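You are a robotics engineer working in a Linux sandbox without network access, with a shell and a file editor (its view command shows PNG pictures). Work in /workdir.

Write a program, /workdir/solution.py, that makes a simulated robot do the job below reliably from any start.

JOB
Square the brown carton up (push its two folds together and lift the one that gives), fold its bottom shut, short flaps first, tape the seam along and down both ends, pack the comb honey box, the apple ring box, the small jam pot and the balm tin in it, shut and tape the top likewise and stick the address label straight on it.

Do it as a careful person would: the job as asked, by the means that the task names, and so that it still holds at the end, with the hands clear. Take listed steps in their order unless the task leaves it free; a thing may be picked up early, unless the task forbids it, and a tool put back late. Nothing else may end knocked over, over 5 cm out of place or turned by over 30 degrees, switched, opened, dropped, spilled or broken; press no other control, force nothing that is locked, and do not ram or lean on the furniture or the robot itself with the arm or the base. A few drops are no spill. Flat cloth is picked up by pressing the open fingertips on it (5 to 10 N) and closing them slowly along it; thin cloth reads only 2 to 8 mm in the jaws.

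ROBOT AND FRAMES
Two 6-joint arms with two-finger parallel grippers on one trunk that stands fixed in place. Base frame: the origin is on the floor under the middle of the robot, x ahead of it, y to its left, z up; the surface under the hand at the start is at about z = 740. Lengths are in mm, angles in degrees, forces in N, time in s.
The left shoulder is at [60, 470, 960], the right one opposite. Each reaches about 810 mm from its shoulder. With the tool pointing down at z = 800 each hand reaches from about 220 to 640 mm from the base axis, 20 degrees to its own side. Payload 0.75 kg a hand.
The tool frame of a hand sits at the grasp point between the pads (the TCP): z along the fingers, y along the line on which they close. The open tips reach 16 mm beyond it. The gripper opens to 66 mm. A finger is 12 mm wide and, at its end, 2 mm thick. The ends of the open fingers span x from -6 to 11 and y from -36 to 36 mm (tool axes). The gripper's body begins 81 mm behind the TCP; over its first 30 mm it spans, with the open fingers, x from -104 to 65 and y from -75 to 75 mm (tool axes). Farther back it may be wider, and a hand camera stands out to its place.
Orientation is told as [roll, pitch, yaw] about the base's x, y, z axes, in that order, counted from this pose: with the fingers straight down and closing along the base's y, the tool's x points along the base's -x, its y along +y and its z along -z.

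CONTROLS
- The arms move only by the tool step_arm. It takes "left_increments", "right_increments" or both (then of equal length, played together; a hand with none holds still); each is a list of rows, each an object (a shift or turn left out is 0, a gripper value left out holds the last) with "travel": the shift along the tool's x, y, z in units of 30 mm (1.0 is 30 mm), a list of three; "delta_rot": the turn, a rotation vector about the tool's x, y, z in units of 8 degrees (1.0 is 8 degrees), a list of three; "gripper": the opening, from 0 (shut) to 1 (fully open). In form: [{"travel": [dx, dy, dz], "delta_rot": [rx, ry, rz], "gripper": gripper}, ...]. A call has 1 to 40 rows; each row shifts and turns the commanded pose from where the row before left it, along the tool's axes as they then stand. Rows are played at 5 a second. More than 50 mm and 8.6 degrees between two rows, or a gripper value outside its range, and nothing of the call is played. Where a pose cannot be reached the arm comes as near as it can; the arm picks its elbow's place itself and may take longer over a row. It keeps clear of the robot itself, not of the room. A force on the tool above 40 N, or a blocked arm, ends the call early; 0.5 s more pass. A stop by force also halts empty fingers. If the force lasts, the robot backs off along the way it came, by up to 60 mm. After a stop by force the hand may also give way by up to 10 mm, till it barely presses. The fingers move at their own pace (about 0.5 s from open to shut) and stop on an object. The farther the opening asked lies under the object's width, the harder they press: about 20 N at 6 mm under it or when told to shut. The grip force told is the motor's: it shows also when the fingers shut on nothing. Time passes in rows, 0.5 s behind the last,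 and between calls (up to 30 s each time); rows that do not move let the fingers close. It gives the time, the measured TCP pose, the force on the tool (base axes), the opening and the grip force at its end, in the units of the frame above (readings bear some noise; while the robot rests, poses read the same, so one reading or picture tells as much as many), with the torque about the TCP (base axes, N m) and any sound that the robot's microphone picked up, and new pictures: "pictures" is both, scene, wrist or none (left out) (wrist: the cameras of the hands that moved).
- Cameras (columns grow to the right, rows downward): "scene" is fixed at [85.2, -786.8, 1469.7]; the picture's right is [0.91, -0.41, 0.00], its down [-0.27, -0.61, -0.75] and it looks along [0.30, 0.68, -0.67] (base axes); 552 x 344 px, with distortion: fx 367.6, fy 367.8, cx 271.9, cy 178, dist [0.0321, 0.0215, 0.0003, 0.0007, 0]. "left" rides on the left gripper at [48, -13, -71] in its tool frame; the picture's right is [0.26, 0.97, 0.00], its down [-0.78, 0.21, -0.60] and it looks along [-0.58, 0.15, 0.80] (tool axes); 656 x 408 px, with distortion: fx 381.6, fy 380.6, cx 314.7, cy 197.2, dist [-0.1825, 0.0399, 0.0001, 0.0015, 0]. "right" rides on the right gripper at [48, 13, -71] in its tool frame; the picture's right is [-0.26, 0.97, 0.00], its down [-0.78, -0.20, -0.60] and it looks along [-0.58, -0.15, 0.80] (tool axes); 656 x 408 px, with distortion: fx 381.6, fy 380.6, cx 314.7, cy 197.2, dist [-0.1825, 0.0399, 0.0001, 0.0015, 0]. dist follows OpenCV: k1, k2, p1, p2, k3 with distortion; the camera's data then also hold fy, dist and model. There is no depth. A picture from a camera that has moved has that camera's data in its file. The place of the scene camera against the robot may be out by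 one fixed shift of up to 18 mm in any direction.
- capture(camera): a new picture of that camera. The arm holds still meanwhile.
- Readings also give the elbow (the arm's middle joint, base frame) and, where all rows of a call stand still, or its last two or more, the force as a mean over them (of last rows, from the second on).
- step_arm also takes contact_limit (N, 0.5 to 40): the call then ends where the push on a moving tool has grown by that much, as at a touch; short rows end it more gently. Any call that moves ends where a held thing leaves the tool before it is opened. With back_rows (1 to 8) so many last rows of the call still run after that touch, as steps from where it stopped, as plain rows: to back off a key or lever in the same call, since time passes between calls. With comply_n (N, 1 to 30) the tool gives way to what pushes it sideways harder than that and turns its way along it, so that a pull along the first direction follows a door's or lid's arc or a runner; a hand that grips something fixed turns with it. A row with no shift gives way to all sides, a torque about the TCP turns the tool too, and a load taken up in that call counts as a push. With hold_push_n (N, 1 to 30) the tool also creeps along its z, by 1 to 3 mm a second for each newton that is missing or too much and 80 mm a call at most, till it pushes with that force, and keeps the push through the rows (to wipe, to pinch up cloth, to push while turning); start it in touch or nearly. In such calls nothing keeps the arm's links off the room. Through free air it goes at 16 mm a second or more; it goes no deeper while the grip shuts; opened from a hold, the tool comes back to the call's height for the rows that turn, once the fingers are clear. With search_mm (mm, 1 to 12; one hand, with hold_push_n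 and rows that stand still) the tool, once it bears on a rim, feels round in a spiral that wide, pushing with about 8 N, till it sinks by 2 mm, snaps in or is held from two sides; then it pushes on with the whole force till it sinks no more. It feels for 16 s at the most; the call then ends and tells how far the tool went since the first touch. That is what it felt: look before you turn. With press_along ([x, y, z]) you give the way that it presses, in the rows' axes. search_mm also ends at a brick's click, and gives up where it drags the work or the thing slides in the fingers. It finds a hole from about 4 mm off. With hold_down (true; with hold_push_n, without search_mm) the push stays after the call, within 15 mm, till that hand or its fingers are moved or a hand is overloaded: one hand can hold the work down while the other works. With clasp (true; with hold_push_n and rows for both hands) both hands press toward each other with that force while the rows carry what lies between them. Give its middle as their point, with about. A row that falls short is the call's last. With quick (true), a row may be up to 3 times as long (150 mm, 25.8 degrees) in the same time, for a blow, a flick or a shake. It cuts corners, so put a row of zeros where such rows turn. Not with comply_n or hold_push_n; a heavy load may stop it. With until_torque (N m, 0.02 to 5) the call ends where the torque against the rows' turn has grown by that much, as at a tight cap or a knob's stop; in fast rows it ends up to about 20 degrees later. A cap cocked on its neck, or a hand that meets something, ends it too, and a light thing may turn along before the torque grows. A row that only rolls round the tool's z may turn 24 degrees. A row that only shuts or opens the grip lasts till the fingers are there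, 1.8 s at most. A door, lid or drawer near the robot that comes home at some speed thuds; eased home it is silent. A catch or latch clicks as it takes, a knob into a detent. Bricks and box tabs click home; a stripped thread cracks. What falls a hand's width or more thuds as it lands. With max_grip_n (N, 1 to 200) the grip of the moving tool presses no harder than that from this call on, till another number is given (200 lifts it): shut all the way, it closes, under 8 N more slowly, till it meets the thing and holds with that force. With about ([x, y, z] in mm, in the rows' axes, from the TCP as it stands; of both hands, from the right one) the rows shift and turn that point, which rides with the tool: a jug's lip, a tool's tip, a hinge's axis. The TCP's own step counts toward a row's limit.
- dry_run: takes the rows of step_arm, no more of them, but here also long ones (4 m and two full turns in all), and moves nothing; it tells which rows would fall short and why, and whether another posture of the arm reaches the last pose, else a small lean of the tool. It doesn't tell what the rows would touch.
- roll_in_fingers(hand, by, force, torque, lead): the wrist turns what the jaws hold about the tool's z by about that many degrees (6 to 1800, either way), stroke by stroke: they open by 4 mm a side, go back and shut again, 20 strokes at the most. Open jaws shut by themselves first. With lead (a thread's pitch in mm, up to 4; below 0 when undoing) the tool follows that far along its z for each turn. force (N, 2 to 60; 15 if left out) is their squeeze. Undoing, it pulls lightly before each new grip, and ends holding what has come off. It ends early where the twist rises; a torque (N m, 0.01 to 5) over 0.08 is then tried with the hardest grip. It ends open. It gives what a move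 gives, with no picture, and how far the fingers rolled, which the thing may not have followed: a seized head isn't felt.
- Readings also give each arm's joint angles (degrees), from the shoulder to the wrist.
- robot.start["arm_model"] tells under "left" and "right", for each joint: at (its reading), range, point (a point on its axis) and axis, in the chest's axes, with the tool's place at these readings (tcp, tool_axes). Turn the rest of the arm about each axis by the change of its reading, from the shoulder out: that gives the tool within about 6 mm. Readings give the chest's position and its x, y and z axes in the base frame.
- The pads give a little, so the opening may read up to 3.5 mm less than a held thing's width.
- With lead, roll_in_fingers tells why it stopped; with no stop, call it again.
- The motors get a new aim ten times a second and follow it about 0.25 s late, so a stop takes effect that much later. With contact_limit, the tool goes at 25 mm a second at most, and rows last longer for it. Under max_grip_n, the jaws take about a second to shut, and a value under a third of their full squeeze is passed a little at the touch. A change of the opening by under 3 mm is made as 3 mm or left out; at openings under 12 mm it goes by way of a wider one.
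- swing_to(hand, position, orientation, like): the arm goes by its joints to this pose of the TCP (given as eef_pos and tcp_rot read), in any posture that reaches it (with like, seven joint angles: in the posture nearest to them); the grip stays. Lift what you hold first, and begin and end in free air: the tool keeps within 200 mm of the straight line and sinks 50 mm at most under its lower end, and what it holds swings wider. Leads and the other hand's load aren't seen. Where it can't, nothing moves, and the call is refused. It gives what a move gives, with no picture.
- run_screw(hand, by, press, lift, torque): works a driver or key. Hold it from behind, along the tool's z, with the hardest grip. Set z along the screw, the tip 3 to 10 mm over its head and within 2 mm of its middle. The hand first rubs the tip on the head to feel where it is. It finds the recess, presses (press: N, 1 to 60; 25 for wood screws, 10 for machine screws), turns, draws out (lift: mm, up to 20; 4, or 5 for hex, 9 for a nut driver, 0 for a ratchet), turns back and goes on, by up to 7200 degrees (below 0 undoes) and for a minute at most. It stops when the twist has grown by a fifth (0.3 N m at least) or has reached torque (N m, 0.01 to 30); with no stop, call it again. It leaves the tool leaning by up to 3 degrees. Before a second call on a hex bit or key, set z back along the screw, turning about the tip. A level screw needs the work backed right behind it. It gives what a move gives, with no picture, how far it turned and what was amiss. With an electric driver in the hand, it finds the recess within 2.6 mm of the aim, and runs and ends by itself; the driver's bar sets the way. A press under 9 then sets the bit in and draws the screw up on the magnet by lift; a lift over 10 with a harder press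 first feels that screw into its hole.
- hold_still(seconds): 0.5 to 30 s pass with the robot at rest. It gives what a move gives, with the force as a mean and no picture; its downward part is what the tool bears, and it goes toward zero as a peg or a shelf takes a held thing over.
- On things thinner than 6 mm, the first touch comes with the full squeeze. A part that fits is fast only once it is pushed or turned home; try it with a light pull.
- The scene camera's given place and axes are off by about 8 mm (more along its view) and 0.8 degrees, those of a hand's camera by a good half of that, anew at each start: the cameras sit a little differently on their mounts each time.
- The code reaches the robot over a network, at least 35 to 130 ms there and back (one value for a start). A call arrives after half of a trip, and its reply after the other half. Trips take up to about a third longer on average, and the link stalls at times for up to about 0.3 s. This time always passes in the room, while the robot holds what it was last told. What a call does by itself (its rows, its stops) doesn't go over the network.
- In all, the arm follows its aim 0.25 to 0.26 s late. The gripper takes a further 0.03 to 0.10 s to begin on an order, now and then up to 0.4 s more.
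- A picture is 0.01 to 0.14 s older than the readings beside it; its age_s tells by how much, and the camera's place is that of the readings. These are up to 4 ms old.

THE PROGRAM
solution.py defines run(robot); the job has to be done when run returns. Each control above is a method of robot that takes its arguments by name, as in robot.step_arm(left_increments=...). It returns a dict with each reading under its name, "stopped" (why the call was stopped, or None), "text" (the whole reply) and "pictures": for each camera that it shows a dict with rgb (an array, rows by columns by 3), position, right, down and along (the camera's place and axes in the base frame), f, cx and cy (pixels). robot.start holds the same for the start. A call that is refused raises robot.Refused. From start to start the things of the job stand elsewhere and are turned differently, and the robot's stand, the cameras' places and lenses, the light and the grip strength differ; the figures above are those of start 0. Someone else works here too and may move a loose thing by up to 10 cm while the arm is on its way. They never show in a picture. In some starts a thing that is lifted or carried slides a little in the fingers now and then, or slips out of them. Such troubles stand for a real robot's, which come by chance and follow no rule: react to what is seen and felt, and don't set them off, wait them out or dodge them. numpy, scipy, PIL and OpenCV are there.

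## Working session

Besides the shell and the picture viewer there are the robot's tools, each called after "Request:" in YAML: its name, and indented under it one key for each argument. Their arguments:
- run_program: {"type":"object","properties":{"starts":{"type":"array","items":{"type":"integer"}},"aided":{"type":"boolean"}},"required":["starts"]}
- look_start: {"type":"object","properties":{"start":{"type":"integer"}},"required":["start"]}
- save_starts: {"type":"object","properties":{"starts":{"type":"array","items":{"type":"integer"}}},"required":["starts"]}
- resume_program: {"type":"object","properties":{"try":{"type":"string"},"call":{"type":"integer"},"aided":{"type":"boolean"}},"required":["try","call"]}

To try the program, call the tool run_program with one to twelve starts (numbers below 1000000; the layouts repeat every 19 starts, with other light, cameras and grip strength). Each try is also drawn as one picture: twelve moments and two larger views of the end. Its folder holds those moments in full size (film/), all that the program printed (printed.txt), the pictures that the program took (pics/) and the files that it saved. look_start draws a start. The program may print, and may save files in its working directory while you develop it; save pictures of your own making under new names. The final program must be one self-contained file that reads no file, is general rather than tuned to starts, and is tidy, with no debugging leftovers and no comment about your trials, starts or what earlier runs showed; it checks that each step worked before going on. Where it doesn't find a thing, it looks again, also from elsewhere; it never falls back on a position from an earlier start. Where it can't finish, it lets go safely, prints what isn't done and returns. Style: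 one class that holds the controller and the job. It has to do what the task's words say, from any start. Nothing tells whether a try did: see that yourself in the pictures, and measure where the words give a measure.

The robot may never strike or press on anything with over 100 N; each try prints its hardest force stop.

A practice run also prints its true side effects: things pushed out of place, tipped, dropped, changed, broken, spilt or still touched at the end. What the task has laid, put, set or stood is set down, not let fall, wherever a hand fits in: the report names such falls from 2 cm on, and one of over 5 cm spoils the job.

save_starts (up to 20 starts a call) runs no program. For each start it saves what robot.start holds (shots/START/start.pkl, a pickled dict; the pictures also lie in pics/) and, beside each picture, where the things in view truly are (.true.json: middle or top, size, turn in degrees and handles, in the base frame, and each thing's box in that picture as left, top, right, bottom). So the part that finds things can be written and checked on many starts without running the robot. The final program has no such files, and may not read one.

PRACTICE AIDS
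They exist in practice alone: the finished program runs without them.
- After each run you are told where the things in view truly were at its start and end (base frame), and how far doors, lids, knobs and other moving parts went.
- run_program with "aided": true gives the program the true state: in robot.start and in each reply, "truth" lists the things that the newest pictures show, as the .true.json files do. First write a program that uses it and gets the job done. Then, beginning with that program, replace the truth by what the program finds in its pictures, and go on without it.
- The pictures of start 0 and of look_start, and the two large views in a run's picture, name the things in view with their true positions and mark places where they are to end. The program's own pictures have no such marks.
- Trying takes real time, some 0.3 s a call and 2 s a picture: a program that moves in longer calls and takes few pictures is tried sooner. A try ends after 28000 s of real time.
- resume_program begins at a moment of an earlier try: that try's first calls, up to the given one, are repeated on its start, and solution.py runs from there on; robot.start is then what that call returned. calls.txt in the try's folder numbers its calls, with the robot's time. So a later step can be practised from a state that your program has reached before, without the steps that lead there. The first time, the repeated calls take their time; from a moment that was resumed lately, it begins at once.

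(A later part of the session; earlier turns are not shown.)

```bash
cd /workdir; ls; wc -l src/*.py; cat src/a_head.py
```

```text
dev
pics
runs
shots
solution.py
src
start0
v
  198 src/a_head.py
  172 src/b_motion.py
  108 src/c_camera.py
  194 src/d_fit.py
  147 src/e_room.py
  200 src/e_survey.py
   56 src/f_open.py
   82 src/g_stand.py
   59 src/h_flaps.py
  129 src/i_tape.py
   59 src/j_turn.py
  182 src/k_pack.py
   40 src/l_label.py
   56 src/m_job.py
    4 src/z_tail.py
 1686 total
"""Square a carton up, tape its bottom, pack it, tape its top and label it.

Lengths are in mm and angles in degrees. Poses are true poses in the base frame: the errors of the joint
readings and of the camera mounts are measured on the flat carton first and taken out from then on.
"""
import copy
import itertools
import re
from types import SimpleNamespace

import cv2
import numpy as np
from scipy.spatial.transform import Rotation

HANDS = ('left', 'right')
X, Y, Z = np.eye(3)
TABLE = 740.
OPEN = 66.
WORK_PLACE, WORK_YAW = (375., -203.), -69.
LYING_PLACES, LYING_YAW = ((405., -213.), (405., -240.), (380., -250.), (425., -240.)), -80.
LENGTH, WIDTH, FLAP, CARD = 240., 170., 85., 4.
JOINT_RANGE = np.array([[-175, 175], [-104, 70], [2, 178], [-175, 175], [-105, 126], [-175, 175]])
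SURVEY = {
    'left': [(39, 21, 55, 11, 113, 28), (40, 10, 89, 18, 94, 23), (23, 47, 66, 79, 89, 50), (35, -7, 129, 95, 52, 33),
             (71, 18, 94, -15, 22, 146), (69, 22, 78, -18, 66, -21), (48, 15, 94, 5, 30, -105), (29, 33, 78, 45, 59, -151),
             (43, 19, 68, 37, 85, 87), (23, 22, 63, 34, 79, 83), (9, 11, 77, 29, 82, 82), (16, -12, 104, 32, 88, 82)],
    'right': [(24, 7, 76, 13, 113, 12), (-5, 3, 92, -11, 105, -19), (-50, 8, 128, 55, 96, 49), (13, 24, 88, 33, 80, 124),
              (40, -3, 106, 2, 91, 9), (-2, 26, 86, 25, 103, -68), (27, 2, 111, 5, 55, -143), (-42, -12, 138, 32, 73, -136),
              (-46, -6, 97, 22, 108, 44), (-38, 22, 60, 26, 112, 44), (-10, 18, 66, 27, 113, 41), (16, 31, 39, 16, 107, 32)]}
REST = {'left': (45, -5, 90, 0, 80, 0), 'right': (20, -12, 92, 0, 85, 0)}
JOINT_WEIGHT = np.array([1, 1, .8, .4, .5, .25])
GRIPPER_BALLS = [(0, -54, -94, 25), (0, 54, -94, 25), (0, 0, -105, 34), (40, 0, -95, 28), (-80, 0, -106, 29),
                 (-42, 0, -118, 26), (0, 0, -150, 38), (0, 0, -200, 42)]
TOOL_DOWN = np.diag([-1., 1., -1.])
TOOL_IN_WRIST = np.array([[0, 0, 1.], [0, 1, 0], [-1, 0, 0]])
GOODS = {'comb honey box': (85, 56, 30), 'apple ring box': (88, 52, 36), 'small jam pot': (48, 48, 39), 'balm tin': (54, 54, 26)}
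LABEL, LABEL_TOP = (114., 76.), 815.
COLOURS = {
    'white': lambda shot: ramp(np.abs(shot.warm + .01), .11, .06) * ramp(np.abs(shot.green), .06, .03) * ramp(shot.light, 140, 180),
    'grey': lambda shot: ramp(np.abs(shot.warm + .04), .13, .08) * ramp(shot.light, 165, 130),
    'tinted': lambda shot: 1 - COLOURS['white'](shot),
    'yellow': lambda shot: ramp(shot.warm, .04, .12) * ramp(shot.green, .02, .045),
    'green': lambda shot: ramp(shot.green, .04, .09) * ramp(shot.warm, .2, .12),
    'blue': lambda shot: ramp(shot.warm, -.16, -.24),
    'red': lambda shot: ramp(shot.green, -.06, -.14),
    'orange': lambda shot: ramp(shot.warm, .3, .4) * ramp(shot.green, -.1, -.05),
    'table': lambda shot: ramp(shot.warm, -.04, -.09) * ramp(shot.warm, -.28, -.22) * ramp(np.abs(shot.green), .06, .03)}
PATTERNS = {
    'comb honey box': ([(30, 'white', (0, 0, 26, 17), None), (30, 'yellow', (0, 0, 42.5, 28), (0, 0, 27, 18)),
                        (30, 'table', (0, 0, 58, 44), (0, 0, 43, 29))], (0, 180)),
    'apple ring box': ([(36, 'white', (0, 0, 29, 17), None), (36, 'green', (0, 0, 44, 26), (0, 0, 30, 18)),
                        (36, 'table', (0, 0, 60, 42), (0, 0, 45, 27))], (0, 180)),
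    'small jam pot': ([(39, 'white', (0, 0, 19, 12), None), (39, 'yellow', (0, 0, 24, 24, 24), (0, 0, 19, 13)),
                       (39, 'table', (0, 0, 40, 40, 40), (0, 0, 25, 25, 25))], (0, 180)),
    'balm tin': ([(26, 'white', (0, 0, 20, 13), None), (26, 'blue', (0, 0, 27, 27, 27), (0, 0, 21, 14)),
                  (26, 'table', (0, 0, 43, 43, 43), (0, 0, 28, 28, 28))], (0, 180)),
    'tape gun': ([(58, 'red', (37, 10, 37, 37, 37), None), (54, 'orange', (37, 10, 55, 55, 55), (37, 10, 39, 39, 39)),
                  (44, 'red', (-92, -17, 61, 13), None), (40, 'table', (-102, -17, 66, 30), (-92, -17, 62, 14))], (-180, 180)),
    'label feeder': ([(75, 'white', (0, 0, 57, 38), None), (75, 'grey', (26, 0, 52, 56), (0, 0, 58, 39)),
                      (75, 'tinted', (0, 0, 65, 46), (0, 0, 57, 38))], (-88, 90)),
    'leaflet': ([(12, 'white', (16, 0, 16, 205), None), (12, 'table', (-16, 0, 16, 205), None),
                 (12, 'table', (5, 0, 20, 245), (5, 0, 21, 213))], (-56, 60))}
ROLLER = np.array([141.5, -50.5, 0])
GUN_BALLS = [(38, 33, 0, 38), (14, 12, 0, 38), (62, 12, 0, 38), (38, -18, 0, 38), (92, -22, 0, 35), (120, -38, 0, 32), (141, -50, 0, 28),
             (-70, -17, 0, 20), (-105, -17, 0, 20), (-140, -17, 0, 20)]
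GUN_GRIP = np.array([-51.5, -17, -5]), TOOL_DOWN @ Rotation.from_euler('y', -36, degrees=True).as_matrix()


def vec(*values):
    return np.array(values, float)


def unit(v):
    return np.asarray(v, float) / np.linalg.norm(v)


def cos(degrees):
    return np.cos(np.radians(degrees))


def sin(degrees):
    return np.sin(np.radians(degrees))


def turn(axis, degrees):
    """Rotation matrix about a unit axis."""
    return cv2.Rodrigues(np.asarray(axis, float) * np.radians(degrees))[0]


def turn_vector(rotation):
    return np.degrees(Rotation.from_matrix(rotation).as_rotvec())


def frame(z, x=None, y=None):
    """Axes with the given z and an x or y as near to the given one as can be."""
    z = unit(z)
    y = unit(np.cross(z, np.cross(y, z) if x is None else x))
    return np.column_stack([np.cross(y, z), y, z])


def wrap(degrees, period=360.):
    return (degrees + period / 2) % period - period / 2


def shoulder(hand):
    return vec(60, 470 if hand == 'left' else -470, 960)


def forward(hand, q):
    """Tool position and axes for six joint angles."""
    side = -1 if hand == 'left' else 1
    upper = turn(Z, side * q[0]) @ turn(Y, q[1])
    lower = upper @ turn(Y, q[2] - 90)
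    wrist = lower @ turn(X, side * q[3]) @ turn(Y, q[4]) @ turn(X, side * q[5])
    return shoulder(hand) + upper @ vec(59.5, 0, 300) + 300 * lower[:, 0] + 200 * wrist[:, 0], wrist @ TOOL_IN_WRIST


def inverse(hand, position, axes, like=None):
    """Joint angles for a tool pose, in the posture nearest to like; None beyond reach."""
    side = -1 if hand == 'left' else 1
    wrist = position - 200 * axes[:, 2] - shoulder(hand)
    out, span, upper = np.hypot(*wrist[:2]), np.linalg.norm(wrist), np.hypot(59.5, 300)
    if span > upper + 299:
        return None
    heading = np.degrees(np.arctan2(wrist[1], wrist[0]))
    lean = np.arctan2(out, wrist[2]) - np.arccos((upper ** 2 + span ** 2 - 300 ** 2) / (2 * upper * span))
    dip = np.degrees(np.arctan2(upper * np.cos(lean) - wrist[2], out - upper * np.sin(lean)))
    lift = np.degrees(lean - np.arctan2(59.5, 300))
    m = (turn(Z, heading) @ turn(Y, dip)).T @ axes @ TOOL_IN_WRIST.T
    roll, bend, spin = np.degrees([np.arctan2(m[1, 0], -m[2, 0]), np.arccos(np.clip(m[0, 0], -1, 1)),
                                   np.arctan2(m[0, 1], m[0, 2])])
    arm = side * heading, lift, dip + 90 - lift
    postures = [vec(*arm, side * roll, bend, side * spin),
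                vec(*arm, wrap(side * roll + 180), -bend, wrap(side * spin + 180))]
    return postures[0] if like is None else min(postures, key=lambda q: np.abs(q - like).sum())


def joint_margin(q):
    return -np.inf if q is None else np.minimum(q - JOINT_RANGE[:, 0], JOINT_RANGE[:, 1] - q).min()


def ramp(value, none, full):
    """From 0 to 1 as the value goes from none to full."""
    return np.clip((value - none) / (full - none), 0, 1)


def beyond(points, x, y, half_length, half_width, rounding=0.):
    """How far points lie outside a flat box with round corners; below zero inside it."""
    over = np.abs(points - (x, y)) - (half_length - rounding, half_width - rounding)
    return np.linalg.norm(np.maximum(over, 0), axis=-1) + np.minimum(over.max(axis=-1), 0) - rounding


def block(xs, ys, zs):
    """The corners of a box."""
    return np.array([(x, y, z) for x in xs for y in ys for z in zs], float)


def blend(first, second, share):
    """Axes that lie part of the way between two others."""
    return first @ turn(turn_vector(first.T @ second), share)


def pointing(heading, pitch, roll=0.):
    """Tool axes that point along a heading and dip by pitch; without roll the jaws lie level and the camera hangs below."""
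    return turn(Z, heading) @ turn(Y, pitch) @ TOOL_IN_WRIST @ turn(Z, roll)


def ski(point, normal, heading, opening, overlap):
    """The pose that lays the fingers' flat side on a point, facing against normal, with the ends overlap past it."""
    along = turn(Z, heading) @ X
    axes = frame(along - Z * (along @ normal) / normal[2], x=-normal) @ turn(Y, 11.5)
    return tip(point, axes, opening, (8 + .2 * overlap, 0, 17 - overlap))


def tip(point, axes, opening=None, at=(3, 0, 17)):
    """The pose that puts a spot of the tool, by default the fingers' ends, at a point."""
    return point - axes @ vec(*at), axes, opening


class CartonJob:
    """The controller of both arms and the job that they do."""

    def __init__(self, robot):
        self.robot = robot
        self.reading = dict(robot.start)
        self.offset = {hand: np.zeros(6) for hand in HANDS}
        self.mount_error = {name: np.zeros(6) for name in HANDS + ('scene',)}
        self.balance = {name: np.ones(3) for name in self.mount_error}
        self.stand = self.boxes([block((-300, 150), (-620, 620), (700, 805)), block((-160, -40), (-60, 60), (800, 1800))])
        self.load = {hand: [] for hand in HANDS}
        self.mount, self.things, self.places = {}, {}, {}
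        self.carton = self.table = self.gun_home = self.label_grip = self.in_hand = self.rehearsal = None
        self.aim, self.goal, self.drift, self.trim = {}, {}, {}, {}
        for hand in HANDS:
            self.restart_aim(hand)
            position, axes = self.read_pose(hand)
            picture = robot.start['pictures'][hand]
            self.mount[hand] = axes.T @ (picture['position'] - position), axes.T @ self.picture_axes(picture)
```

```bash
cd /workdir; cat src/b_motion.py src/c_camera.py
```

```text
    # ---------------------------------------------------------------- moving the arms

    def read_pose(self, hand):
        axes = Rotation.from_euler('xyz', self.reading[hand + '_tcp_rot'], degrees=True).as_matrix() @ TOOL_DOWN
        return vec(*self.reading[hand + '_eef_pos']), axes

    def read_joints(self, hand):
        rounded = vec(*self.reading[hand + '_joint angles'])[[0, 1, 3, 4, 5, 6]]
        fine = inverse(hand, *self.read_pose(hand), rounded)
        return rounded if fine is None or np.abs(fine - rounded).max() > .2 else (fine + rounded) / 2

    def pose(self, hand):
        """Where the tool truly is."""
        return forward(hand, self.read_joints(hand) + self.offset[hand])

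    def goal_pose(self, hand):
        return forward(hand, self.goal[hand] + self.offset[hand])

    def force(self, hand):
        return vec(*self.reading[hand + '_ft_force'])

    def opening(self, hand):
        return self.reading[hand + '_grip_width']

    def restart_aim(self, hand):
        """The robot's commanded pose is the measured one, as it is after a stop."""
        self.aim[hand] = self.read_pose(hand)
        self.goal[hand] = self.read_joints(hand)
        self.drift[hand] = np.zeros(6)
        self.trim[hand] = np.zeros(6)

    def anchor(self, hand):
        """Tell the arm to stay where it is."""
        self.restart_aim(hand)
        self.command(hand, *forward(hand, self.goal[hand] + self.lead(hand, self.goal[hand], 0)))

    def command(self, hand, position, axes):
        """Give an arm its commanded pose as an absolute one, so that it is known again after a stop."""
        angles = Rotation.from_matrix(axes @ TOOL_DOWN).as_euler('xyz', degrees=True)
        try:
            self.reading.update(self.robot.swing_to(hand=hand, position=position.tolist(), orientation=angles.tolist(),
                                                    like=self.reading[hand + '_joint angles']))
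            self.aim[hand] = position, axes
        except self.robot.Refused:
            self.restart_aim(hand)

    def lead(self, hand, q, drift):
        """How far the command has to be ahead of the joints to make up for their sag and friction."""
        position, axes = forward(hand, q)
        reach = np.hypot(*(position - 130 * axes[:, 2] - shoulder(hand))[:2])
        ahead = vec(.17, .2 + .0019 * reach, .42, .28, .26, .25) * drift - vec(0, .0026 * reach, .55, -.1, -.1, 0)
        if hand == 'right' and self.in_hand:
            weight = (30 * X - self.in_hand[0]) @ self.in_hand[1]
            heights = [(p + r @ weight)[2] for p, r in (forward(hand, q + nudge) for nudge in np.eye(6))]
            ahead += vec(0, .06, .05, .27, .2, .2) * (heights - (position + axes @ weight)[2])
        return ahead

    def play(self, tracks, pictures='none', **options):
        """Play rows of (joint goal, opening) for one or both hands, leading sag and friction. True if not stopped."""
        if self.rehearsal:
            return self.rehearse_rows(tracks)
        aims = {hand: [] for hand in tracks}
        for hand, track in tracks.items():
            goal, drift, trim = self.goal[hand], self.drift[hand], self.trim[hand]
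            for q, opening in track:
                drift = np.clip(drift + (q - goal) / .25, -1, 1)
                trim = trim * np.exp(-np.abs(q - goal).max() / 25)
                goal = q
                aims[hand].append((*forward(hand, q + trim + self.lead(hand, q, drift)), opening, (goal, drift, trim)))
        rows = []
        last = {hand: self.aim[hand] for hand in tracks}
        for step in zip(*aims.values()):
            step = dict(zip(aims, step))
            shift = {hand: step[hand][0] - last[hand][0] for hand in step}
            swing = {hand: turn_vector(last[hand][1].T @ step[hand][1]) for hand in step}
            parts = int(max(max(np.linalg.norm(shift[hand]) / 49, np.linalg.norm(swing[hand]) / 8.5) for hand in step)) + 1
            for _ in range(parts):
                rows.append({})
                for hand, (_, _, opening, state) in step.items():
                    position, axes = last[hand]
                    row = {'travel': (axes.T @ shift[hand] / parts / 30).tolist(), 'delta_rot': (swing[hand] / parts / 8).tolist()}
                    if opening is not None:
                        row['gripper'] = float(opening / OPEN)
                    last[hand] = position + shift[hand] / parts, axes @ turn(swing[hand], 1 / parts)
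                    rows[-1][hand] = row, last[hand], state
        while rows:
            increments = {hand + '_increments': [row[hand][0] for row in rows[:40]] for hand in tracks}
            self.reading.update(self.robot.step_arm(pictures='none' if rows[40:] else pictures, **increments, **options))
            slipped = re.search(r'row (\d+).*held thing', self.reading['stopped'] or '')
            if not slipped and (self.reading['stopped'] or 'out of reach' in self.reading['text']):
                for hand in HANDS if self.reading['stopped'] else tracks:
                    self.anchor(hand)
                return False
            played = max(1, min(int(slipped[1]) if slipped else 40, len(rows)))
            for hand in tracks:
                _, self.aim[hand], (self.goal[hand], self.drift[hand], self.trim[hand]) = rows[played - 1][hand]
            for hand in HANDS if slipped else ():
                self.command(hand, *self.aim[hand])
            rows = rows[played:]
        return True

    def eased(self, hand, track, rest):
        """A track that slows down before its end and then rests."""
        before, (last, opening) = track[-2][0] if len(track) > 1 else self.goal[hand], track[-1]
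        return track[:-1] + [(before + share * (last - before), opening) for share in (.6, .88)] + track[-1:] * (1 + rest)

    def move(self, left=None, right=None, speed=150., spin=36., rest=0, **options):
        """Move in straight lines through waypoints (position, axes[, opening]); both hands keep in step."""
        ways = {hand: way if isinstance(way, list) else [way] for hand, way in zip(HANDS, (left, right)) if way is not None}
        tracks = {hand: [] for hand in ways}
        here = {hand: self.goal_pose(hand) for hand in ways}
        for index in range(max(map(len, ways.values()))):
            legs = {}
            for hand, way in ways.items():
                position, axes, opening = (*way[min(index, len(way) - 1)], None)[:3]
                position = here[hand][0] if position is None else position
                axes = here[hand][1] if axes is None else axes
                legs[hand] = position - here[hand][0], turn_vector(here[hand][1].T @ axes), opening
            count = int(5 * max(max(np.linalg.norm(shift) / speed, np.linalg.norm(swing) / spin)
                                for shift, swing, _ in legs.values()) - 1e-6) + 1
            for hand, (shift, swing, opening) in legs.items():
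                position, axes = here[hand]
                for share in np.arange(1, count + 1) / count:
                    here[hand] = position + share * shift, axes @ turn(swing, share)
                    before = (tracks[hand][-1][0] if tracks[hand] else self.goal[hand]) + self.offset[hand]
                    q = inverse(hand, *here[hand], before)
                    if joint_margin(q) < 0 or np.abs(q - before).max() > 70:
                        raise RuntimeError(f'the {hand} arm cannot reach {here[hand][0].round()}')
                    tracks[hand].append((q - self.offset[hand], opening))
        return self.play({hand: self.eased(hand, track, rest) for hand, track in tracks.items()}, **options)

    def move_both(self, pairs, **options):
        return self.move(*map(list, zip(*pairs)), **options)

    def shift(self, hand, by, opening=None, **options):
        return self.move(**{hand: (self.goal_pose(hand)[0] + by, None, opening)}, **options)

    def grip(self, hand, opening, **options):
        return self.play({hand: [(self.goal[hand], opening)] * 5}, **options)

    def move_joints(self, left=None, right=None, opening=None, rest=0, speed=220., **options):
        """Move by the joints through lists of true joint angles."""
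        ways = {hand: np.atleast_2d(way) - self.offset[hand] for hand, way in zip(HANDS, (left, right)) if way is not None}
        tracks = {hand: [] for hand in ways}
        here = {hand: self.goal[hand] for hand in ways}
        for index in range(max(map(len, ways.values()))):
            legs = {hand: way[min(index, len(way) - 1)] - here[hand] for hand, way in ways.items()}
            count = 1
            for hand, leg in legs.items():
                poses = [forward(hand, here[hand] + leg * share) for share in np.linspace(0, 1, 11)]
                for (p0, r0), (p1, r1) in zip(poses, poses[1:]):
                    count = max(count, int(50 * np.linalg.norm(p1 - p0) / speed) + 1,
                                int(50 * np.linalg.norm(turn_vector(r0.T @ r1)) / 40) + 1, int(np.abs(leg).max() / 14) + 1)
            for hand, leg in legs.items():
                tracks[hand] += [(here[hand] + leg * share, opening) for share in np.arange(1, count + 1) / count]
                here[hand] = here[hand] + leg
        return self.play({hand: self.eased(hand, track, rest) for hand, track in tracks.items()}, **options)

    def settle(self, *hands, tolerance=1.5):
        """Trim the commands till the tools rest within tolerance of their goals."""
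        for _ in range(3):
            off = [hand for hand in hands if np.linalg.norm(self.pose(hand)[0] - self.goal_pose(hand)[0]) > tolerance]
            if not off or self.rehearsal:
                return
            for hand in off:
                error = self.goal[hand] - self.read_joints(hand)
                error[np.abs(error) < vec(.08, .08, .1, .3, .3, .6)] = 0
                sliding = self.drift[hand] * np.sign(error) > .9
                self.trim[hand] = self.trim[hand] + .8 * error * sliding
                self.drift[hand] = np.where(error == 0, self.drift[hand], np.sign(error))
            self.play({hand: [(self.goal[hand], None)] * 3 for hand in off})

    # ---------------------------------------------------------------- cameras

    @staticmethod
    def picture_axes(picture):
        u, _, vt = np.linalg.svd(np.column_stack([picture['right'], picture['down'], picture['along']]))
        return u @ vt

    def look(self, *names):
        """New shots from the named cameras, with the arms at rest."""
        hands = [name for name in names if name in HANDS]
        if hands:
            self.play({hand: [(self.goal[hand], None)] for hand in hands}, pictures='both' if 'scene' in names else 'wrist')
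        else:
            self.reading.update(self.robot.capture(camera='scene'))
        return [self.shot(name) for name in names]

    def shot(self, name):
        """The newest picture of a camera, with what is needed to place it."""
        return self.develop(name, self.reading['pictures'][name], {hand: self.read_joints(hand) for hand in HANDS},
                            {hand: self.opening(hand) for hand in HANDS})

    def develop(self, name, picture, joints, openings):
        """Take the lens distortion out of a picture and work out its colours."""
        height, width = picture['rgb'].shape[:2]
        size = (width, height) if name == 'scene' else (width + 100, height + 60)
        shot = SimpleNamespace(name=name, joints=joints, openings=openings, focal=picture['f'], middle=vec(*size) / 2,
                               given=(vec(*picture['position']), self.picture_axes(picture)))
        lens = np.array([[picture['f'], 0, picture['cx']], [0, picture['fy'], picture['cy']], [0, 0, 1]])
        pinhole = np.array([[shot.focal, 0, shot.middle[0]], [0, shot.focal, shot.middle[1]], [0, 0, 1]])
        columns, rows = cv2.initUndistortRectifyMap(lens, vec(*picture['dist']), None, pinhole, size, cv2.CV_32FC1)
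        shot.inside = (columns > 1) & (columns < width - 2) & (rows > 1) & (rows < height - 2)
        flat = (np.stack(np.meshgrid(*map(np.arange, size)), axis=-1) - shot.middle) / shot.focal
        shot.rays = (np.dstack([flat, np.ones(size[::-1])]) / np.sqrt(1 + (flat ** 2).sum(axis=2, keepdims=True))).astype(np.float32)
        shot.raw = cv2.GaussianBlur(cv2.remap(picture['rgb'].astype(np.float32), columns, rows, cv2.INTER_LINEAR), (0, 0), .6)
        self.tint(self.place(shot))
        shot.seen = self.unhidden(shot)
        return shot

    def tint(self, shot):
        """Take the camera's colour cast out of a shot."""
        shot.rgb = shot.raw * self.balance[shot.name].astype(np.float32)
        shot.light = shot.rgb.mean(axis=2)
        red, green, blue = cv2.split(shot.rgb)
        shot.warm = (red - blue) / (red + blue + 20)
        shot.green = (2 * green - red - blue) / (2 * green + red + blue + 40)
        shot.colours = {}

    @staticmethod
    def colour(shot, name):
        """How much each pixel of a shot has of a colour, from 0 to 1."""
        if name not in shot.colours:
            shot.colours[name] = COLOURS[name](shot).astype(np.float32)
        return shot.colours[name]

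    def balance_colours(self, shots):
        """Set a camera's gains so that the table, the bluest large area before the robot, always has the same hue."""
        grid = np.stack(np.meshgrid(np.arange(260, 560, 6.), np.arange(-550, 300, 6.), [TABLE]), axis=-1)[:, :, 0]
        colours = np.vstack([self.sample(shot.raw, self.project(shot, grid))[self.sample(shot.seen, self.project(shot, grid)) > .99]
                             for shot in shots])
        colours = colours[(colours.mean(axis=1) > 50) & (colours.max(axis=1) < 250)]
        if len(colours) > 300:
            colours = colours[np.argsort(colours[:, 0] / colours[:, 2])]
            table = np.median(colours[len(colours) // 20:len(colours) // 3], axis=0)
            self.balance[shots[0].name] = np.clip(vec(.87, 1, 1.14) * table[1] / table, .85, 1.15)
        for shot in shots:
            self.tint(shot)

    def place(self, shot):
        """Give a shot its camera's true place."""
        error = self.mount_error[shot.name]
        if shot.name == 'scene':
            shot.eye, shot.axes = shot.given[0] + error[:3], turn(error[3:], 1) @ shot.given[1]
        else:
            position, axes = forward(shot.name, shot.joints[shot.name] + self.offset[shot.name])
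            shot.eye = position + axes @ (self.mount[shot.name][0] + error[:3])
            shot.axes = axes @ turn(error[3:], 1) @ self.mount[shot.name][1]
        return shot

    @staticmethod
    def project(shot, points):
        local = (points - shot.eye) @ shot.axes
        return shot.middle + shot.focal * local[..., :2] / np.maximum(local[..., 2:], 5)

    @staticmethod
    def on_plane(shot, pixels, point, normal=Z):
        """Where the rays through these pixels meet a plane."""
        flat = (np.asarray(pixels, float) - shot.middle) / shot.focal
        rays = np.concatenate([flat, np.ones_like(flat[..., :1])], axis=-1) @ shot.axes.T
        return shot.eye + rays * ((point - shot.eye) @ normal / (rays @ normal))[..., None]

    @staticmethod
    def sample(image, pixels):
        pixels = pixels.astype(np.float32)
        return cv2.remap(image.astype(np.float32), pixels[..., 0], pixels[..., 1], cv2.INTER_LINEAR)

    def outline(self, shot, solids):
        """The pixels that convex solids cover."""
        mask = np.zeros(shot.light.shape, np.uint8)
        for solid in solids:
            depth = (solid - shot.eye) @ shot.axes[:, 2] - 12
            front, behind = solid[depth > 0], solid[depth <= 0]
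            if len(front):
                share = depth[depth > 0, None] / (depth[depth > 0, None] - depth[None, depth <= 0])
                cut = (front[:, None] + share[..., None] * (behind[None] - front[:, None])).reshape(-1, 3)
                pixels = self.project(shot, np.vstack([front, cut]))
                cv2.fillConvexPoly(mask, cv2.convexHull(np.round(pixels * 4).astype(np.int32)), 1, shift=2)
        return mask
```

```bash
cd /workdir; cat src/d_fit.py src/e_room.py
```

```text
    # ---------------------------------------------------------------- fitting shapes to pictures

    def hand_solids(self, hand, joints, opening):
        """The two fingers and the body of a gripper."""
        position, axes = forward(hand, joints + self.offset[hand])
        finger = np.vstack([block((-3, 8), (0, 2), [18.5]), block((-26, 21), (0, 30), [-45]), block((-26, 21), (0, 30), [-66])])
        solids = [(finger + Y * opening / 2) * (1, side, 1) for side in (-1, 1)]
        solids += [block((-27, 27), (-76, 76), (-66, -100)), block((-104, 65), (-32, 32), (-70, -140)), block((-32, 32), (-32, 32), (-100, -240))]
        return [position + solid @ axes.T for solid in solids]

    def unhidden(self, shot, margin=9):
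        """The pixels of a shot that no gripper covers."""
        solids = []
        for hand in HANDS:
            parts = self.hand_solids(hand, shot.joints[hand], shot.openings[hand])
            solids += parts[:2] if hand == shot.name else parts
        hidden = self.outline(shot, solids)
        return shot.inside & (cv2.distanceTransform(1 - hidden, cv2.DIST_L2, 3) > (3 if shot.name == 'scene' else margin))

    def rim_samples(self, shot, solids, spacing):
        """Spots along the joint outline of convex solids, as pairs of corners, shares between them and outward normals."""
        covered = self.outline(shot, solids)
        spots, base = [], 0
        for solid in solids:
            pixels = self.project(shot, solid)
            depth = (solid - shot.eye) @ shot.axes[:, 2]
            ring = cv2.convexHull(pixels.astype(np.float32), returnPoints=False).ravel()
            for a, b in zip(ring, np.roll(ring, -1)):
                along = pixels[b] - pixels[a]
                length = np.linalg.norm(along)
                if length > 2 and min(depth[a], depth[b]) > 20:
                    count = int(min(length, 600) / spacing) + 1
                    spots += [(base + a, base + b, (i + .5) / count, along[1] / length, -along[0] / length) for i in range(count)]
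            base += len(solid)
        spots = np.array(spots).reshape(-1, 5)
        if not len(spots):
            return spots
        outside = self.spot_pixels(shot, np.vstack(solids), spots) + 3.5 * spots[:, 3:]
        return spots[(self.sample(1 - covered, outside[None])[0] > .9)]

    def spot_pixels(self, shot, corners, spots):
        first, second = corners[spots[:, 0].astype(int)], corners[spots[:, 1].astype(int)]
        return self.project(shot, first + spots[:, 2:3] * (second - first))

    def match_rim(self, shot, solids, paint, reach, spacing=9.):
        """Find, along the normals of the outline, where the painted region truly ends."""
        inner, outer, contrast = paint
        spots = self.rim_samples(shot, solids, spacing)
        if not len(spots):
            return spots, np.zeros((0, 2)), 0
        pixels = self.spot_pixels(shot, np.vstack(solids), spots)
        steps = np.arange(-reach - 4, reach + 4.1, .5)
        line = pixels[:, None] + steps[:, None] * spots[:, None, 3:]
        inner, outer, contrast, seen = (self.sample(image, line) for image in (inner, outer, contrast, shot.seen))

        def shifted(rows, by):
            return rows[:, 8 + by:rows.shape[1] - 8 + by]

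        strength = np.abs(shifted(contrast, -2) - shifted(contrast, 2))
        fits = (shifted(inner, -7) > .5) & (shifted(outer, 7) > .5) & (np.minimum(shifted(seen, -8), shifted(seen, 8)) > .99)
        best = np.argmax(strength * fits * np.exp(-.5 * (steps[8:-8] / reach) ** 2), axis=1)
        index = np.arange(len(spots))
        best = np.clip(best, 1, strength.shape[1] - 2)
        before, peak, after = (strength[index, best + k] for k in (-1, 0, 1))
        found = steps[8:-8][best] + .5 * np.clip(.5 * (before - after) / np.minimum(before - 2 * peak + after, -1e-6), -1, 1)
        good = fits[index, best] & (peak > 6)
        return spots[good], (pixels + found[:, None] * spots[:, 3:])[good], int((seen[:, len(steps) // 2] > .99).sum())

    def fit(self, shots, build, start, spread, paint, reaches=(20, 10, 5, 3), spacing=9.):
        """Adjust the numbers of a shape till its outline lies on the edges in the shots.

        build turns the numbers into solids; spread tells how far each may stray from start. Gives the numbers,
        the count of outline spots that agree and the count of those in view.
        """
        numbers, start, spread = np.array(start, float), np.array(start, float), np.array(spread, float)
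        paints = [paint(shot) for shot in shots]
        agree = in_view = 0
        for reach in reaches:
            solids = build(numbers)
            matches = [self.match_rim(shot, solids, colours, reach, spacing) for shot, colours in zip(shots, paints)]
            in_view = sum(count for _, _, count in matches)

            def misses(values):
                corners = np.vstack(build(values))
                return np.concatenate([((self.spot_pixels(shot, corners, spots) - pixels) * spots[:, 3:]).sum(axis=1)
                                       for shot, (spots, pixels, _) in zip(shots, matches)])

            miss = misses(numbers)
            slopes = np.column_stack([(misses(numbers + .01 * nudge) - miss) / .01 for nudge in np.eye(len(numbers))])
            step = np.zeros(len(numbers))
            for scale in (reach / 2, reach / 3, reach / 5, reach / 6, reach / 6):
                weight = 1 / (1 + ((miss + slopes @ step) / max(scale, .7)) ** 2) / max(2, reach / 2) ** 2
                step = -np.linalg.solve(slopes.T @ (slopes * weight[:, None]) + np.diag(spread ** -2),
                                        slopes.T @ (weight * miss) + (numbers - start) / spread ** 2)
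            numbers += step
            agree = int((np.abs(miss + slopes @ step) < 2).sum())
        build(numbers)
        return numbers, agree, in_view

    # ---------------------------------------------------------------- the carton's shape

    @staticmethod
    def carton_solids(middle, axes, square=90., flaps=np.zeros((2, 4))):
        """Walls and flaps. The carton's x runs left to right, y bottom to top, z from its front wall to its back wall.

        flaps holds the bottom's and the top's angles in the order front, right, back, left.
        """
        side = WIDTH * vec(cos(square), 0, sin(square))
        left, right = -(LENGTH * X + side) / 2, (LENGTH * X - side) / 2
        ring = [left, right, right + side, left + side, left]
        solids = []
        for wall, (a, b) in enumerate(zip(ring, ring[1:])):
            half, along = np.linalg.norm(b - a) / 2, unit(b - a)
            out = vec(along[2], 0, -along[0])
            height = 47. if wall % 2 else 51.
            centre = (a + b + CARD * out) / 2
            solids.append(centre + block((-half, half), (-height, height), (-CARD / 2, CARD / 2)) @ [along, Y, out])
            for end, angle in zip((-Y, Y), np.radians(flaps[:, wall])):
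                away, face = end * np.cos(angle) - out * np.sin(angle), out * np.cos(angle) + end * np.sin(angle)
                solids.append(centre + height * end + block((3 - half, half - 3), (0, FLAP), (-CARD / 2, CARD / 2)) @ [along, away, face])
        return [middle + solid @ axes.T for solid in solids]

    def lying_carton(self, x, y, yaw, square=2., flaps=np.zeros((2, 4))):
        middle = vec(x, y, TABLE + 3.5) + turn(Z, yaw) @ vec(cos(square), 0, sin(square)) * WIDTH / 2
        return self.carton_solids(middle, turn(Z, yaw), square, flaps)

    @staticmethod
    def card_on_table(shot):
        return (shot.warm > .11) & (shot.warm < .55), shot.warm < -.07, shot.rgb[..., 0] - shot.rgb[..., 2]

    def find_flat_carton(self, shots):
        """A rough place and turn of the flat carton: where the most card and the least table fall inside its outline."""
        xs, ys = np.arange(0, 900, 6.), np.arange(-800, 500, 6.)
        grid = np.stack(np.meshgrid(xs, ys, [TABLE + 10], indexing='ij'), axis=-1)[:, :, 0]
        votes, weights = 0., 0.
        for shot in shots:
            card, table, _ = self.card_on_table(shot)
            pixels = self.project(shot, grid)
            nearness = (400 / np.linalg.norm(grid - shot.eye, axis=2)) ** 2 * ((grid - shot.eye) @ shot.axes[:, 2] > 50)
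            votes = votes + nearness * self.sample((card * 1. - table) * shot.seen, pixels)
            weights = weights + nearness * self.sample((card | table) * shot.seen, pixels)
        votes = (votes / (weights + .3)).astype(np.float32)
        cells = np.stack(np.meshgrid(*[np.arange(-50, 51) * 6.] * 2, indexing='ij'), axis=-1)
        best = -np.inf, None
        for yaw in range(-170, -9, 3):
            out = beyond(cells @ turn(Z, yaw)[:2, :2], 0, 0, (LENGTH + WIDTH) / 2, 135)
            score = cv2.filter2D(votes, -1, ((out < 0) - .7 * ((out >= 0) & (out < 35))).astype(np.float32), borderType=cv2.BORDER_CONSTANT)
            i, j = np.unravel_index(score.argmax(), score.shape)
            if score[i, j] > best[0]:
                best = score[i, j], vec(*(vec(xs[i], ys[j]) - turn(Z, yaw)[:2, 0] * WIDTH / 2), yaw)
        return best[1]

    def fit_mount(self, shots):
        """Place a hand camera on its gripper by the outline of the open fingers, which is the same in all its shots."""
        hand, fingers = shots[0].name, SimpleNamespace(**vars(shots[0]))
        fingers.light = np.sort([shot.raw.max(axis=2) for shot in shots], axis=0)[-2]
        rows, columns = np.indices(fingers.light.shape)
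        fingers.seen = fingers.inside & (rows < 330) & (np.abs(columns - fingers.middle[0]) < 255)
        tip = np.vstack([block((-2, 7.9), (0, 1.8), [17]), block((-17.7, 16.9), (4.2, 20.5), [-27])]) + Y * OPEN / 2

        def build(error):
            fingers.eye, fingers.axes = self.mount[hand][0] + error[:3], turn(error[3:], 1) @ self.mount[hand][1]
            return [tip, tip * (1, -1, 1)]

        error, agree, in_view = self.fit([fingers], build, np.zeros(6), [5] * 3 + [.3] * 3,
                                         lambda shot: (shot.light < 125, shot.light > 135, shot.light), (45, 30, 18, 12, 8, 5, 3), 3.)
        return (error, [.8] * 3 + [.4] * 3) if agree > .6 * in_view else (np.zeros(6), [4.] * 3 + [.4] * 3)

    def calibrate(self, shots):
        """Fit the joint offsets and camera mounts together with the flat carton. Gives its place, or None."""
        def build(numbers):
            for index, hand in enumerate(HANDS):
                self.offset[hand], self.mount_error[hand] = numbers[3 + 12 * index:][:12].reshape(2, 6).copy()
            self.mount_error['scene'] = numbers[27:].copy()
            for shot in shots:
                self.place(shot)
            return self.lying_carton(*numbers[:3])

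        start, spread = [], [100, 100, 20]
        for name in self.balance:
            own = [shot for shot in shots if shot.name == name]
            self.balance_colours(own)
            if name in HANDS:
                self.mount_error[name], doubt = self.fit_mount(own)
                start += [0] * 6 + list(self.mount_error[name])
                spread += [2.] * 6 + doubt
        for shot in shots:
            shot.seen = self.unhidden(self.place(shot))
        start = np.r_[self.find_flat_carton(shots), start, np.zeros(6)]
        numbers, agree, in_view = self.fit(shots, build, start, spread + [12.] * 3 + [.8] * 3, self.card_on_table,
                                           (60, 45, 30, 20, 12, 8, 5, 3, 3))
        self.quality = agree, in_view
        return numbers[:3] if agree > 400 and agree > .5 * in_view else None

    # ---------------------------------------------------------------- keeping clear of things

    def arm_balls(self, hand, q, opening):
        """Balls (x, y, z, radius) that cover an arm: its fingers (the first eight), the rest of it, and its load."""
        position, axes = forward(hand, q)
        balls = [(3, side * (opening / 2 + out), z, radius) for side in (-1, 1)
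                 for out, z, radius in ((2, 11, 7), (5, -8, 12), (11, -32, 19), (12, -60, 22))]
        balls = np.array(balls + GRIPPER_BALLS + self.load[hand], float)
        balls[:, :3] = position + balls[:, :3] @ axes.T
        elbow = shoulder(hand) + turn(Z, (-1 if hand == 'left' else 1) * q[0]) @ turn(Y, q[1]) @ vec(59.5, 0, 300)
        forearm = np.linspace(position - 200 * axes[:, 2], elbow, 6)[1:]
        return np.vstack([balls[:16], np.column_stack([forearm, np.full(5, 40.)]), balls[16:]])

    @staticmethod
    def boxes(solids):
        """Middles, axes and half sizes of boxes that are given by their corners."""
        solids = np.array(solids).reshape(-1, 8, 3)
        edges = (solids[:, [4, 2, 1]] - solids[:, :1]).transpose(0, 2, 1)
        sizes = np.linalg.norm(edges, axis=1)
        return solids.mean(axis=1), edges / sizes[:, None], sizes / 2

    @staticmethod
    def gap(balls, boxes):
        """The least distance between balls and boxes."""
        middles, axes, halves = boxes
        over = np.abs((balls[None, :, :3] - middles[:, None]) @ axes) - halves[:, None]
        return (np.linalg.norm(np.maximum(over, 0), axis=2) + np.minimum(over.max(axis=2), 0) - balls[:, 3]).min(initial=np.inf)

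    def obstacles(self, *leave_out):
        return self.boxes([solid for name, solids in self.things.items() if name not in leave_out for solid in solids])

    def room(self, q, balls, obstacles, other=None):
        """The least room, in mm or degrees, to the joints' ends, the robot's stand, the table, things and the other arm."""
        least = min(joint_margin(q) - 3, q[2] - 22, q[4] - 10, self.gap(balls, self.stand) - 38, self.gap(balls, obstacles),
                    (balls[8:21, 2] - balls[8:21, 3]).min() - TABLE - 5)
        if other is not None:
            apart = np.linalg.norm(balls[:, None, :3] - other[None, :, :3], axis=2) - balls[:, 3:] - other[:, 3]
            least = min(least, apart[:21, :21].min() - 20, apart.min() - 10)
        return least

    def leeway(self, left=None, right=None, touch=()):
        """The least room along poses (position, axes[, opening]). The fingers and their load may touch the named things."""
        ways = {hand: way if isinstance(way, list) else [way] for hand, way in zip(HANDS, (left, right)) if way is not None}
        others, touched = self.obstacles(*touch), self.obstacles(*(set(self.things) - set(touch)))
        least, before = np.inf, {}
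        for index in range(max(map(len, ways.values()))):
            other = None
            for hand, way in ways.items():
                position, axes, opening = (*way[min(index, len(way) - 1)], None)[:3]
                q = inverse(hand, position, axes)
                if q is None or np.abs(q - before.get(hand, q)).max() > 100:
                    return -1000. + index
                balls = self.arm_balls(hand, q, self.opening(hand) if opening is None else opening)
                least = min(least, self.room(q, balls, others, other), self.gap(balls[8:21], touched))
                before[hand], other = q, balls
        return least

    def rehearse_rows(self, tracks):
        """Follow rows in thought alone, and note the least room that each arm has on them."""
        obstacles, least = self.obstacles(*self.rehearsal.touch), dict.fromkeys(tracks, np.inf)
        for step in list(zip(*tracks.values()))[::-2][::-1]:
            for hand, (q, opening) in zip(tracks, step):
                self.goal[hand] = q
                self.reading[hand + '_grip_width'] = self.opening(hand) if opening is None else opening
            joints = {hand: self.goal[hand] + self.offset[hand] for hand in HANDS}
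            balls = {hand: self.arm_balls(hand, joints[hand], self.opening(hand)) for hand in HANDS}
            for hand in tracks:
                least[hand] = min(least[hand], self.room(joints[hand], balls[hand], obstacles, balls[HANDS[hand == 'left']]))
        self.rehearsal.rooms += least.values()
        return True

    def rehearse(self, action, style, touch):
        """Go through an action on a copy of the job that moves nothing. Gives how cramped it is and its least room."""
        twin = copy.copy(self)
        twin.goal, twin.things, twin.places, twin.load, twin.reading = map(dict, (self.goal, self.things, self.places, self.load, self.reading))
        twin.rehearsal = SimpleNamespace(touch=touch, rooms=[])
        try:
            getattr(twin, action.__name__)(*style)
        except RuntimeError:
            return 1e9 - len(twin.rehearsal.rooms), -np.inf
        return np.exp(-np.maximum(twin.rehearsal.rooms, -40) / 3).sum(), min(twin.rehearsal.rooms)

    def best_style(self, action, *choices, touch=('carton',)):
        """The values that leave an action the most room, one from each list of choices; earlier ones are preferred."""
        known = {}

        def cost(picks):
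            if picks not in known:
                known[picks] = self.rehearse(action, [row[pick] for row, pick in zip(choices, picks)], touch)
            return known[picks][0] + .02 * sum(picks)

        picks = (0,) * len(choices)
        for index in list(range(len(choices))) * 3:
            picks = min((picks[:index] + (pick,) + picks[index + 1:] for pick in range(len(choices[index]))), key=cost)
        return known[picks][1], [row[pick] for row, pick in zip(choices, picks)]

    def perform(self, action, *choices, **options):
        """Do an action in the style that leaves it the most room."""
        room, style = self.best_style(action, *choices, **options)
        if room < -8:
            raise RuntimeError('there is no room to ' + action.__name__.replace('_', ' '))
        return action(*style)

    def travel(self, hand, position, axes, opening=None, **options):
        """Take an arm through free air to a pose, by the shortest of many ways that keeps clear of everything."""
        start, goal = self.goal[hand] + self.offset[hand], inverse(hand, position, axes)
        if joint_margin(goal) < 0:
            raise RuntimeError(f'the {hand} arm cannot reach {position.round()}')
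        if self.rehearsal:
            return self.play({hand: [(goal - self.offset[hand], opening)]})
        width = max(self.opening(hand), opening or 0)
        partner = HANDS[hand == 'left']
        other = self.arm_balls(partner, self.goal[partner] + self.offset[partner], self.opening(partner))
        obstacles, legs = self.obstacles(), {}

        def room(q):
            balls = self.arm_balls(hand, q, width)
            return min(self.room(q, balls, obstacles, other), (balls[:, 2] - balls[:, 3]).min() - TABLE)

        def leg(a, b):
            key = a.tobytes(), b.tobytes()
            if key not in legs:
                steps = np.linspace(a, b, int(np.abs((b - a) * JOINT_WEIGHT).max() / 2.5) + 3)
                legs[key] = min(room(q) - min(12, ends + 1.5 * min(np.abs(q - start).max(), np.abs(q - goal).max())) for q in steps)
            return legs[key]

        def detours(q):
            place, turned = forward(hand, q)
            home = unit((shoulder(hand) - place) * (1, 1, 0))
            shifts = [Z * 50, Z * 120, Z * 190, -60 * turned[:, 2], Z * 90 - 70 * turned[:, 2], Z * 70 + home * 90, Z * 150 + home * 130]
            return [[]] + [[q] for q in (inverse(hand, place + shift, turned) for shift in shifts) if joint_margin(q) > 3]

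        ends = min(room(start), room(goal)) - 2
        ways = [[start, *first, *middle, *last, goal] for first in detours(start) for last in detours(goal)
                for middle in ([], [vec(*REST[hand])], [np.r_[REST[hand][:3], (start + goal)[3:] / 2]])]
        ways.sort(key=lambda way: np.abs(np.diff(way, axis=0) * JOINT_WEIGHT).sum() + 5 * len(way))
        for shortfall in (0, -6):
            for way in ways:
                if all(leg(a, b) >= shortfall for a, b in zip(way, way[1:])):
                    return self.move_joints(**{hand: way[1:]}, opening=opening, **options)
        raise RuntimeError(f'the {hand} arm finds no free way to {position.round()}')

    def park(self, *hands):
        for hand in hands:
            if np.abs(self.goal[hand] + self.offset[hand] - REST[hand]).max() > 3:
                self.travel(hand, *forward(hand, REST[hand]))
```

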